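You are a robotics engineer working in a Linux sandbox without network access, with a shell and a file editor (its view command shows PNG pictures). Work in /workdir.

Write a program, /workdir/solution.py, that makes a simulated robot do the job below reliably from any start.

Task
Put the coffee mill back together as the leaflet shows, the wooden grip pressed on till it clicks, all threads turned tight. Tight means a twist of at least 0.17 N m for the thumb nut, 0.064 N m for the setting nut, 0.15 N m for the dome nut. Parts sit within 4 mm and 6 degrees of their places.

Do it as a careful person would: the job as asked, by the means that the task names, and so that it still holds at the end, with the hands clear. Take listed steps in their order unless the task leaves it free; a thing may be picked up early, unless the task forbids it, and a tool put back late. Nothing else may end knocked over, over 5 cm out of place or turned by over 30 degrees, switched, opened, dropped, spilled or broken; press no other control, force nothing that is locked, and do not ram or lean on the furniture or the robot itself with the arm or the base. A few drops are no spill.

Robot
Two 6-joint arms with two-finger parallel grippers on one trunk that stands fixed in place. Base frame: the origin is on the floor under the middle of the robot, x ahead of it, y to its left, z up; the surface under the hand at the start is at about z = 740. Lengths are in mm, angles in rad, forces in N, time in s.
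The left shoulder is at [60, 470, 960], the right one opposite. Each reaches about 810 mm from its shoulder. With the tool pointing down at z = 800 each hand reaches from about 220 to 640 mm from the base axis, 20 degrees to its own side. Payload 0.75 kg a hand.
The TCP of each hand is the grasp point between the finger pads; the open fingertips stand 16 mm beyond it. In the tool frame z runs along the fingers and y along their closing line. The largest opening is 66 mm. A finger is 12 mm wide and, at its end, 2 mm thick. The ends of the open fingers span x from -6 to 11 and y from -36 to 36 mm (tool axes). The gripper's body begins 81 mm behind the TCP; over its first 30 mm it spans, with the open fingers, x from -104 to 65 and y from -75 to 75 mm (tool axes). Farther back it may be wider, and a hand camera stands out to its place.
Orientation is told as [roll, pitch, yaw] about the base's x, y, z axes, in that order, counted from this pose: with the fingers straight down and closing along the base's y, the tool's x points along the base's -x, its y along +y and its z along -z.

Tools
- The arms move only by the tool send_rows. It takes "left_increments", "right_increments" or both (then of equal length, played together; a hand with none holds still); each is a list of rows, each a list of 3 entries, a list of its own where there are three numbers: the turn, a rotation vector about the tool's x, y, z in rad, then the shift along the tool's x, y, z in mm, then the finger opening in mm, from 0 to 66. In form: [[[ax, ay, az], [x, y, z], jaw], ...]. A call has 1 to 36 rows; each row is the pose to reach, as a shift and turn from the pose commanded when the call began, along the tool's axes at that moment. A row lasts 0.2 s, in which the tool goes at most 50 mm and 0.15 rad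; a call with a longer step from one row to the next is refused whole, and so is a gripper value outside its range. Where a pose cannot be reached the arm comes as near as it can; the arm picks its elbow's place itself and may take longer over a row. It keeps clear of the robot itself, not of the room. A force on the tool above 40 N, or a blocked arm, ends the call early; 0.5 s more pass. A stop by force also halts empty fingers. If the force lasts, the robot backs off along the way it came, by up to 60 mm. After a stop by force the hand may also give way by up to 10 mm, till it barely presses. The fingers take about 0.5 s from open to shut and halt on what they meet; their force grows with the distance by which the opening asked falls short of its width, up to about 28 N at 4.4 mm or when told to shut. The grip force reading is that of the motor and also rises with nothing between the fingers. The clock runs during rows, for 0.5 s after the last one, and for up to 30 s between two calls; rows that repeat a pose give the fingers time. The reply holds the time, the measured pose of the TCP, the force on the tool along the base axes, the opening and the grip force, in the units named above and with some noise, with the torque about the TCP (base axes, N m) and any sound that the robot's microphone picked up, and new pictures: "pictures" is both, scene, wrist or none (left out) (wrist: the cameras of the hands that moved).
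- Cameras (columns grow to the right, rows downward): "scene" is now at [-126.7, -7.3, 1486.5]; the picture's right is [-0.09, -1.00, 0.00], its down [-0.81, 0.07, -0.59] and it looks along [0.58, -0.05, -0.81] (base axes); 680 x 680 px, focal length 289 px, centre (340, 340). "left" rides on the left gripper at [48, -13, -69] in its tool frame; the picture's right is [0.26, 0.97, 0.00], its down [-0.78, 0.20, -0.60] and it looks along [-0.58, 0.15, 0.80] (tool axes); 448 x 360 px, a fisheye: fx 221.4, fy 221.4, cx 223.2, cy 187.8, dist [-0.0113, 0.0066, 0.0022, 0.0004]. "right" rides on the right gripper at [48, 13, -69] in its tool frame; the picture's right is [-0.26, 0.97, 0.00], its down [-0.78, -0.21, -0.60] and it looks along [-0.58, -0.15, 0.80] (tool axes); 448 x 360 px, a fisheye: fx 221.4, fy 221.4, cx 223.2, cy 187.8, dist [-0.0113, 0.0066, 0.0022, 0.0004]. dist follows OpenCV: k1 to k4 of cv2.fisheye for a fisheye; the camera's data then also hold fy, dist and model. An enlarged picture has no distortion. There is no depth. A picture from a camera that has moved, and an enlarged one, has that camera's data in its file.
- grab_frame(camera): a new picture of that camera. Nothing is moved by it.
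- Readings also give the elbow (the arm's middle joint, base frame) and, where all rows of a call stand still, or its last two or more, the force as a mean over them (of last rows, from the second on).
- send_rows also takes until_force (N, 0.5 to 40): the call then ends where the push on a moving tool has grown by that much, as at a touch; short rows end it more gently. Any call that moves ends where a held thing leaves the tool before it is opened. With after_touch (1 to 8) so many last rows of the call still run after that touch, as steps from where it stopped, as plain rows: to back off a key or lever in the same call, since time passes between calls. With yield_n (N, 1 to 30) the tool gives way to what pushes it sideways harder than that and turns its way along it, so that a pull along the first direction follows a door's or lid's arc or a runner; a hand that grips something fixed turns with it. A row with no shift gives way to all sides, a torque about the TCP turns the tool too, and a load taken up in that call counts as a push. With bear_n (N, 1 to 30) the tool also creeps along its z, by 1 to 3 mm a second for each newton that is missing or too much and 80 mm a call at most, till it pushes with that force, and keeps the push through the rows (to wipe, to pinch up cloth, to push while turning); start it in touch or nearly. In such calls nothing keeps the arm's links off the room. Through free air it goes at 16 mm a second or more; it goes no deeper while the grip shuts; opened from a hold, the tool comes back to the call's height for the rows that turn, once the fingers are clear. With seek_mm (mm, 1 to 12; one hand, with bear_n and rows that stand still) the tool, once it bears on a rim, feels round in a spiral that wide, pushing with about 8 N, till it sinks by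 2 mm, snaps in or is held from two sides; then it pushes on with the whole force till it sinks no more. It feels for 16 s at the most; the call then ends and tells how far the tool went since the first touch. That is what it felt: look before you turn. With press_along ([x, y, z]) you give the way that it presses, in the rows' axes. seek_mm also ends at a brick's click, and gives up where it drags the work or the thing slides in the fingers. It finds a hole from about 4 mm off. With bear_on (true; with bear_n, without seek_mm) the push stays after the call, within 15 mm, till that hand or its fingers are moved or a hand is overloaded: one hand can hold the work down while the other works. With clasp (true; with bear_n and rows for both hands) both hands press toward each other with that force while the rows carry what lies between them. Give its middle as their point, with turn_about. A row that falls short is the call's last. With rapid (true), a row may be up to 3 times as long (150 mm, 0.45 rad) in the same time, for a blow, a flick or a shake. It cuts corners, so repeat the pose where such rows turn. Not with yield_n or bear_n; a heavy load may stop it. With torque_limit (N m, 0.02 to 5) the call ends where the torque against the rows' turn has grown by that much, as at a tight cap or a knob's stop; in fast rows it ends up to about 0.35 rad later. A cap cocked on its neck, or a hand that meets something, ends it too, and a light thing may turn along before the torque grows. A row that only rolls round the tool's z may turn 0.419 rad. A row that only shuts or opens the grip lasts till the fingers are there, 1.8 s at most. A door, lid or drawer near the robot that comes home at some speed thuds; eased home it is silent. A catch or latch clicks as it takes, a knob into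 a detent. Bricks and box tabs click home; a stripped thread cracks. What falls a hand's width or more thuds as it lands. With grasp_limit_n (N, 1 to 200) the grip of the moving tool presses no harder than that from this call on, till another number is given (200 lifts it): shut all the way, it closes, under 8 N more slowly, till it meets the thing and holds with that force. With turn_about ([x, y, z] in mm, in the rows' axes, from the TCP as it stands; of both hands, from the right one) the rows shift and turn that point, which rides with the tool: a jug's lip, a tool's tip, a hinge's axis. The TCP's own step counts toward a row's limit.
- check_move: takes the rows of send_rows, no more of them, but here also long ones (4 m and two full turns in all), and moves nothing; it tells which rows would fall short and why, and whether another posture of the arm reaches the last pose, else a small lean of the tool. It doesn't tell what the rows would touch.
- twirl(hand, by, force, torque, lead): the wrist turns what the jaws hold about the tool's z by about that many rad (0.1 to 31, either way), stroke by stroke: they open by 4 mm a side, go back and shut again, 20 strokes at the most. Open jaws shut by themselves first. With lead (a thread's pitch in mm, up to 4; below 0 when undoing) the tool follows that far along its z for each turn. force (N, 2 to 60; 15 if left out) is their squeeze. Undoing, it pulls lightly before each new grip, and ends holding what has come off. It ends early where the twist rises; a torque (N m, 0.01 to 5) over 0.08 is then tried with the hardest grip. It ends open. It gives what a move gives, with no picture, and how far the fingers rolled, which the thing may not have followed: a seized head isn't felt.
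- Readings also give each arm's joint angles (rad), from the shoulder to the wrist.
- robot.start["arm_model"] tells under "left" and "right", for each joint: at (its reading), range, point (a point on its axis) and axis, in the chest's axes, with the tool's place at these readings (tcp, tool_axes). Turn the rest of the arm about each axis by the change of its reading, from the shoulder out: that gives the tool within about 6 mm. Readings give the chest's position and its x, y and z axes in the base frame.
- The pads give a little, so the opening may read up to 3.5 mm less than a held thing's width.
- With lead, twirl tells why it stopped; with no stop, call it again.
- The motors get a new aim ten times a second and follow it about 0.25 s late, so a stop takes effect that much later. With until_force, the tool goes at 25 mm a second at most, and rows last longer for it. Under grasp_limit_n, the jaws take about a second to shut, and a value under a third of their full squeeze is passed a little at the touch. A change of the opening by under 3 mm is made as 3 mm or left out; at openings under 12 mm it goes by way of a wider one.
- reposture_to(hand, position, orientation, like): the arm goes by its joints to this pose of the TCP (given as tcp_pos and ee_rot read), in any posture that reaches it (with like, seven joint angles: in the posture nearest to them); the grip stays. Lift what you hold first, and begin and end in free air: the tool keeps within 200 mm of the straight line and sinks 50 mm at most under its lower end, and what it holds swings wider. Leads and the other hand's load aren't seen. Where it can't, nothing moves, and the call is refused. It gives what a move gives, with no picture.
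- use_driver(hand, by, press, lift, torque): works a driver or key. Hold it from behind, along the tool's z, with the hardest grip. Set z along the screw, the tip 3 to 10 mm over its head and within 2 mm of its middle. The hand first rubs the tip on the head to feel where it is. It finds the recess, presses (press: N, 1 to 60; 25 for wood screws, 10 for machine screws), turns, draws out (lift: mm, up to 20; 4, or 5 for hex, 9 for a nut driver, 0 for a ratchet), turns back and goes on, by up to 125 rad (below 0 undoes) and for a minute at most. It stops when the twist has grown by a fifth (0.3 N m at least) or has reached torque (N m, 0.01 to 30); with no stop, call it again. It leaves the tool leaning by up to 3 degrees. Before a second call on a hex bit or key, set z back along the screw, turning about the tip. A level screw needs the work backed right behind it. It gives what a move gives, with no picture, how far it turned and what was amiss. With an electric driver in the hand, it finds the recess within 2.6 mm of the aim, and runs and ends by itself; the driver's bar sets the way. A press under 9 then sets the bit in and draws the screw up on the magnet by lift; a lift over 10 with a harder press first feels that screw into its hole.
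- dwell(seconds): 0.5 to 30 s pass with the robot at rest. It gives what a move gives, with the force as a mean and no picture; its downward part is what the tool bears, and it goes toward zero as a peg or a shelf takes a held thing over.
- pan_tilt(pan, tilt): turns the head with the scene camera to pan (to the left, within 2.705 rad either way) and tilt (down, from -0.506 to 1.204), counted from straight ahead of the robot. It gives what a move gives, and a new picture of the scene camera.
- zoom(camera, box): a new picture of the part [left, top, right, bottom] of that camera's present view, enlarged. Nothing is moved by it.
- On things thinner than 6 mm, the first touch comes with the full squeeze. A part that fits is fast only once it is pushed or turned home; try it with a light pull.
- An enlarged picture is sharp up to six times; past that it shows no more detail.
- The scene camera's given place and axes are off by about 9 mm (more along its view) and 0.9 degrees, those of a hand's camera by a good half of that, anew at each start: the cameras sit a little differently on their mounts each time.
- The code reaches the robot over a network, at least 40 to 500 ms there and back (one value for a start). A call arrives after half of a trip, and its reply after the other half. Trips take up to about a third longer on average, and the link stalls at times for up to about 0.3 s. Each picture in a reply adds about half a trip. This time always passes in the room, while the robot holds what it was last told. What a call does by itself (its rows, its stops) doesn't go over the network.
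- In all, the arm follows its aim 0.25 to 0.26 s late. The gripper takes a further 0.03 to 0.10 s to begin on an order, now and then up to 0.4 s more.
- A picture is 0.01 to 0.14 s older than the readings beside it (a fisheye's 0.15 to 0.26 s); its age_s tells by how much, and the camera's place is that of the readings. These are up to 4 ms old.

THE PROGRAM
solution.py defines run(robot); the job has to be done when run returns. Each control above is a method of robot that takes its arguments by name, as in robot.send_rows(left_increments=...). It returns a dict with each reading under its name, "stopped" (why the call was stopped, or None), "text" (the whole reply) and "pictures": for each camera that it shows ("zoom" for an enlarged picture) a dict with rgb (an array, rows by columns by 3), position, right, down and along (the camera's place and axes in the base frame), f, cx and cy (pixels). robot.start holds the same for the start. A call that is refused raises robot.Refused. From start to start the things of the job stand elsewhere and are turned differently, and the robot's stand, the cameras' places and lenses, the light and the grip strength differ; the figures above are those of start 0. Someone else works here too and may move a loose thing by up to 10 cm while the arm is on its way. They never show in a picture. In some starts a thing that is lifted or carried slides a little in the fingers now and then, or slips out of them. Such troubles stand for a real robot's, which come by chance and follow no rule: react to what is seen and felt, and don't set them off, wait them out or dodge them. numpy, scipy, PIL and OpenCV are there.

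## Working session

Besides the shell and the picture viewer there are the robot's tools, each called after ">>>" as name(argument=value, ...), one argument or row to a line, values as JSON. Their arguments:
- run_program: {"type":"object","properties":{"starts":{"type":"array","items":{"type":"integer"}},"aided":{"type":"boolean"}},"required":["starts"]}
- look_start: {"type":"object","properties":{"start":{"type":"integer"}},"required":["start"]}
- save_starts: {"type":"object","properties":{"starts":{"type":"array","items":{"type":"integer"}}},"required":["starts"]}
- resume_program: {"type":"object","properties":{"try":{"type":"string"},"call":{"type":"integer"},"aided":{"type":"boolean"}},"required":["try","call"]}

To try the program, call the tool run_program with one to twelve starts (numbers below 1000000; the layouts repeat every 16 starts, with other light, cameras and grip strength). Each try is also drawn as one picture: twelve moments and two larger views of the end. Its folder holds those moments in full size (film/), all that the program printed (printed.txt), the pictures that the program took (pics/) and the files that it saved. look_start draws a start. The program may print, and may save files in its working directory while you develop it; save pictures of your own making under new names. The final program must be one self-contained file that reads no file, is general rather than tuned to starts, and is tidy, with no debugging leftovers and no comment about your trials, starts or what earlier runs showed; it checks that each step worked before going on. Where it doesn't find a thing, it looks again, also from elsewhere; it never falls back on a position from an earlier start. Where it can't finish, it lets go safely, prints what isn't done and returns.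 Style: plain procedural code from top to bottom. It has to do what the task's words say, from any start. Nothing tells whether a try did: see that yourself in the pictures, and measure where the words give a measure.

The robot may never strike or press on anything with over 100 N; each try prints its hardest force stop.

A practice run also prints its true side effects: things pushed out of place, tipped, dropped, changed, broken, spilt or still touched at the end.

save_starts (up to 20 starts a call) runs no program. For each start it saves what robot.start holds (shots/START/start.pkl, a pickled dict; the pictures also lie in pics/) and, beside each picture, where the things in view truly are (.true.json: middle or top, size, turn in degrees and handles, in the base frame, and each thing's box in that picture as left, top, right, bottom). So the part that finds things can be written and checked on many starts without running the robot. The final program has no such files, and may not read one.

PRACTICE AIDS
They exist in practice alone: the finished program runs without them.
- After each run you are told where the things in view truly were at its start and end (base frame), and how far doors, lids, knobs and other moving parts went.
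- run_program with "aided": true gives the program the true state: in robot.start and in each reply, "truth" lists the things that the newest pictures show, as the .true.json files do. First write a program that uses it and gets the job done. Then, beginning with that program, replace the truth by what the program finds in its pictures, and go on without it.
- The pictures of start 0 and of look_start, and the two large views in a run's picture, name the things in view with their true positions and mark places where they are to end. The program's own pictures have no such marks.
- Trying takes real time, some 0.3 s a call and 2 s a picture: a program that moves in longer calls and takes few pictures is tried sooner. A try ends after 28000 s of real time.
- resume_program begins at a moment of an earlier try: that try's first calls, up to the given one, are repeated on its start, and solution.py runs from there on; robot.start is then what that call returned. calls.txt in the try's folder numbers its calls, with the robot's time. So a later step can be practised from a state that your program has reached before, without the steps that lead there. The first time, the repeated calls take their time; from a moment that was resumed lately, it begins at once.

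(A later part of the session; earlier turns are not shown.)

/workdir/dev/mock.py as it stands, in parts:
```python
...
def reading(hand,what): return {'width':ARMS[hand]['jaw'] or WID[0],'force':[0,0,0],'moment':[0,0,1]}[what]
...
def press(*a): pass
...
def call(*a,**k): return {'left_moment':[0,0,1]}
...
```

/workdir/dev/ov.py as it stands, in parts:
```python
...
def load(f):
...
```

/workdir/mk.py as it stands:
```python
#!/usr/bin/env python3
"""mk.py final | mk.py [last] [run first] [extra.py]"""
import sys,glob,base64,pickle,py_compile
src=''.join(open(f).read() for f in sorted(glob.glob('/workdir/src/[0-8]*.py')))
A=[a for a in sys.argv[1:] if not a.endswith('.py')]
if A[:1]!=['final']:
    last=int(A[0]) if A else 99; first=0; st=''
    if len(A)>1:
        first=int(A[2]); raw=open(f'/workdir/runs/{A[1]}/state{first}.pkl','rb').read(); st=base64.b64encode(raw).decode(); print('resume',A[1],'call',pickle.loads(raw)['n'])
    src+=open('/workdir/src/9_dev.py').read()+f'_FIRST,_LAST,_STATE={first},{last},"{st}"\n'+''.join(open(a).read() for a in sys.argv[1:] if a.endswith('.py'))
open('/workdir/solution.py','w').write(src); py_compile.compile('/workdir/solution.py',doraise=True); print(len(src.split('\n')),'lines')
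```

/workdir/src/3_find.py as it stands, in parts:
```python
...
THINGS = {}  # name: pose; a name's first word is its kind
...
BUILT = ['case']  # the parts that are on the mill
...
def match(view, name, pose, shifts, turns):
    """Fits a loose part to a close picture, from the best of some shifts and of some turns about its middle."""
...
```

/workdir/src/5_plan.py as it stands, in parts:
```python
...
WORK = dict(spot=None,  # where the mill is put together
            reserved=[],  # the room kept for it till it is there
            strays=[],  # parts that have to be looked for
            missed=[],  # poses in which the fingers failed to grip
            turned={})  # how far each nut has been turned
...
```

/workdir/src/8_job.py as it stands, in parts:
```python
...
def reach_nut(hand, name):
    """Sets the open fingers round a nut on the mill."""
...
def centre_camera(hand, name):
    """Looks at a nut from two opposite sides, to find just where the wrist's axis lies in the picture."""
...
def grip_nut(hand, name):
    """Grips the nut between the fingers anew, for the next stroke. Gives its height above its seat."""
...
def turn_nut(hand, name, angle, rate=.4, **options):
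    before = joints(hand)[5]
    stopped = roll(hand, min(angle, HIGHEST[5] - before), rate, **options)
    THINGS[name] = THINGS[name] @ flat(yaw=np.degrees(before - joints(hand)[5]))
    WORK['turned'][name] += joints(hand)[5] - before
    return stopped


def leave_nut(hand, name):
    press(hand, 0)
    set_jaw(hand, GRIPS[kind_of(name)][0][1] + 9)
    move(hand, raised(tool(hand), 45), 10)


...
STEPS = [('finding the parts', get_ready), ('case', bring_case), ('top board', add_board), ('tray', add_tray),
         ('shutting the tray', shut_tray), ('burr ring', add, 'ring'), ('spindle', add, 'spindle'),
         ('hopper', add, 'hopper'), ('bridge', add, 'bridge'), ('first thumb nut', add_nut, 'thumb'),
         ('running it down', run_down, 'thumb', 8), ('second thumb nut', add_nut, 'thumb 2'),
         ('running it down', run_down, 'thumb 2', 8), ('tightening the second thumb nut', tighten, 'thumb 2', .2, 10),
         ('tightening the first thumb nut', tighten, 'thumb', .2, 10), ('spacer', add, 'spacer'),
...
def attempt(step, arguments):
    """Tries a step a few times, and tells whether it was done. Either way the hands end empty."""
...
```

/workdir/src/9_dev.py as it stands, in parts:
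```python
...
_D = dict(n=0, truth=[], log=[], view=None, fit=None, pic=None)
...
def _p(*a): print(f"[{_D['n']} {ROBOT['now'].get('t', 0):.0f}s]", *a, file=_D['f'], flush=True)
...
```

```bash
cd /workdir; grep -n -A9 "^ENTRIES" src/*.py | cut -c1-200; grep -n -A5 "^SEATS" src/*.py | cut -c1-200; grep -n "^FLATS\|^SYMMETRY" src/*.py
cat > dev/x_nut.py <<'E'

def _rel():
    call('zoom', camera='scene', box=[250., 380., 430., 560.]); T = _D['truth']
    cs = [t for t in T if t['name'] == 'mill case']; out = []
    for name in ('thumb', 'thumb 2'):
        th = [t for t in T if t['name'] == 'thumb nut' and name in BUILT and norm(THINGS[name][:2, 3] - t['centre'][:2]) < 15]
        out.append(cs[0]['yaw'] - th[0]['yaw'] if cs and th else np.nan)
    br = [t for t in T if t['name'] == 'iron bridge']; _D['br'] = br[0]['foot_top_z'] if br else None
    return np.array(out)
_A0 = np.zeros(2)
def _ang(): return (_rel() - _A0 + 120) % 360 - 120
def _down(name, turns):
    hand = 'left'; k = int(name != 'thumb'); reach_nut(hand, name); centre_camera(hand, name); _A0[k] = _rel()[k]
    while WORK['turned'][name] < 2 * np.pi * turns - .1:
        h = grip_nut(hand, name); press(hand, 8); turn_nut(hand, name, min(5.2, 2 * np.pi * turns - WORK['turned'][name]))
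    _p('@down', name, h, _ang(), _D['br']); leave_nut(hand, name)
def _steps(name, count, most=9):
    hand = 'left'; reach_nut(hand, name); m = 0
    try:
        for i in range(count):
            if i % 5 == 0: grip_nut(hand, name); press(hand, 8)
            turn_nut(hand, name, .12, .04); m0 = reading(hand, 'moment')[2]
            M = [call('dwell', seconds=s)['left_moment'][2] for s in (1.5, .5, .5, .5)]; m = np.mean(M)
            _p('@step', name, _ang(), f'M {m0:.2f} -> {m:.3f}', M, 'w', reading(hand, 'width'), 'g', reading(hand, 'grip_force'), _D['br'])
            if m > most: break
    except Mishap: _p('@rolled off')
    leave_nut(hand, name); _p('@left', name, _ang())
def _main(robot):
    mode = int(round(robot.start['left_tcp_pos'][0] * 10)) % 3; _p('@mode', mode); print('mode', mode)
    for _, step, *a in STEPS[:9 if mode else 2]: attempt(step, a)
    if mode == 0:
        attempt(add_nut, ['thumb']); _down('thumb', 5.8); _steps('thumb', 40, .33)
    else:
        for name in ('thumb', 'thumb 2'): attempt(add_nut, [name]); _down(name, 5.85)
        if mode == 1:
            _steps('thumb 2', 35, .3); _steps('thumb', 35, .3); _steps('thumb 2', 10, .3)
        else:
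            for _ in range(5):
                for name in ('thumb 2', 'thumb'): _steps(name, 5, .3)
    for _ in range(3): call('dwell', seconds=30); _p('@wait', _ang())
E
./mk.py 26 dev/x_nut.py; python3 - <<'E'
import pickle
for s in range(16):
    S=pickle.load(open(f'/workdir/shots/{s}/start.pkl','rb')); print(s,S['left_tcp_pos'][0],int(round(S['left_tcp_pos'][0]*10))%3,end='; ')
E
```

```text
src/3_find.py:24:ENTRIES = {'board': ('case', 88, 58.5, 2.5), 'ring': ('board', 50, 19.5, 7), 'spindle': ('ring', 58, 28, 2.5),
src/3_find.py-25-           'hopper': ('ring', 105, 5, 2.5), 'bridge': ('spindle', 86, 58, 3), 'thumb': ('case', 42, 12.5, 7),
src/3_find.py-26-           'spacer': ('spindle', 80, 52, 4), 'setting': ('spindle', 68, 39.5, 8), 'crank': ('spindle', 58, 29.5, 2.5),
src/3_find.py-27-           'collar': ('spindle', 44, 15.5, 3), 'dome': ('spindle', 36, 9, 8), 'grip': ('crank', 46, 15.7, 6)}
src/3_find.py-28-
src/3_find.py-29-
src/3_find.py-30-def kind_of(name):
src/3_find.py-31-    return name.split()[0]
src/3_find.py-32-
src/3_find.py-33-
src/3_find.py:14:SEATS = {'case': flat(), 'board': flat(z=85), 'tray': flat(-12.5, 0, 9.7), 'ring': flat(z=73), 'spindle': flat(z=70),
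src/3_find.py-15-         'hopper': flat(z=93), 'bridge': flat(z=125), 'thumb': flat(0, -50, 131), 'thumb 2': flat(0, 50, 131),
src/3_find.py-16-         'spacer': flat(z=131), 'setting': flat(z=143.7), 'crank': flat(z=153.7), 'collar': flat(z=167.6),
src/3_find.py-17-         'dome': flat(z=175.5), 'grip': flat(-70.8, -37.7, 159)}
src/3_find.py-18-PLAY = {kind: (aside, aside, up, lean, lean, yaw) for kind, (aside, up, lean, yaw) in {  # in mm and degrees
src/3_find.py-19-    'case': (1.2, .1, .02, 1), 'board': (.6, .1, .1, .6), 'tray': (20, .2, .2, 2), 'ring': (.8, .15, .2, 0),
src/3_find.py:7:SYMMETRY = {'case': 1, 'tray': 1, 'crank': 1, 'board': 2, 'bridge': 2, 'rest': 2}  # all other parts are round
src/3_find.py:8:FLATS = {'thumb': 12, 'setting': 10, 'dome': 8}
2237 lines
0 279.6 0; 1 338.1 0; 2 335.4 0; 3 343.6 1; 4 343.3 1; 5 285.6 0; 6 350.2 1; 7 284.5 1; 8 344.5 1; 9 331.6 1; 10 346.6 1; 11 345.5 2; 12 344.7 0; 13 343.6 1; 14 282.9 0; 15 286.0 1; 
```

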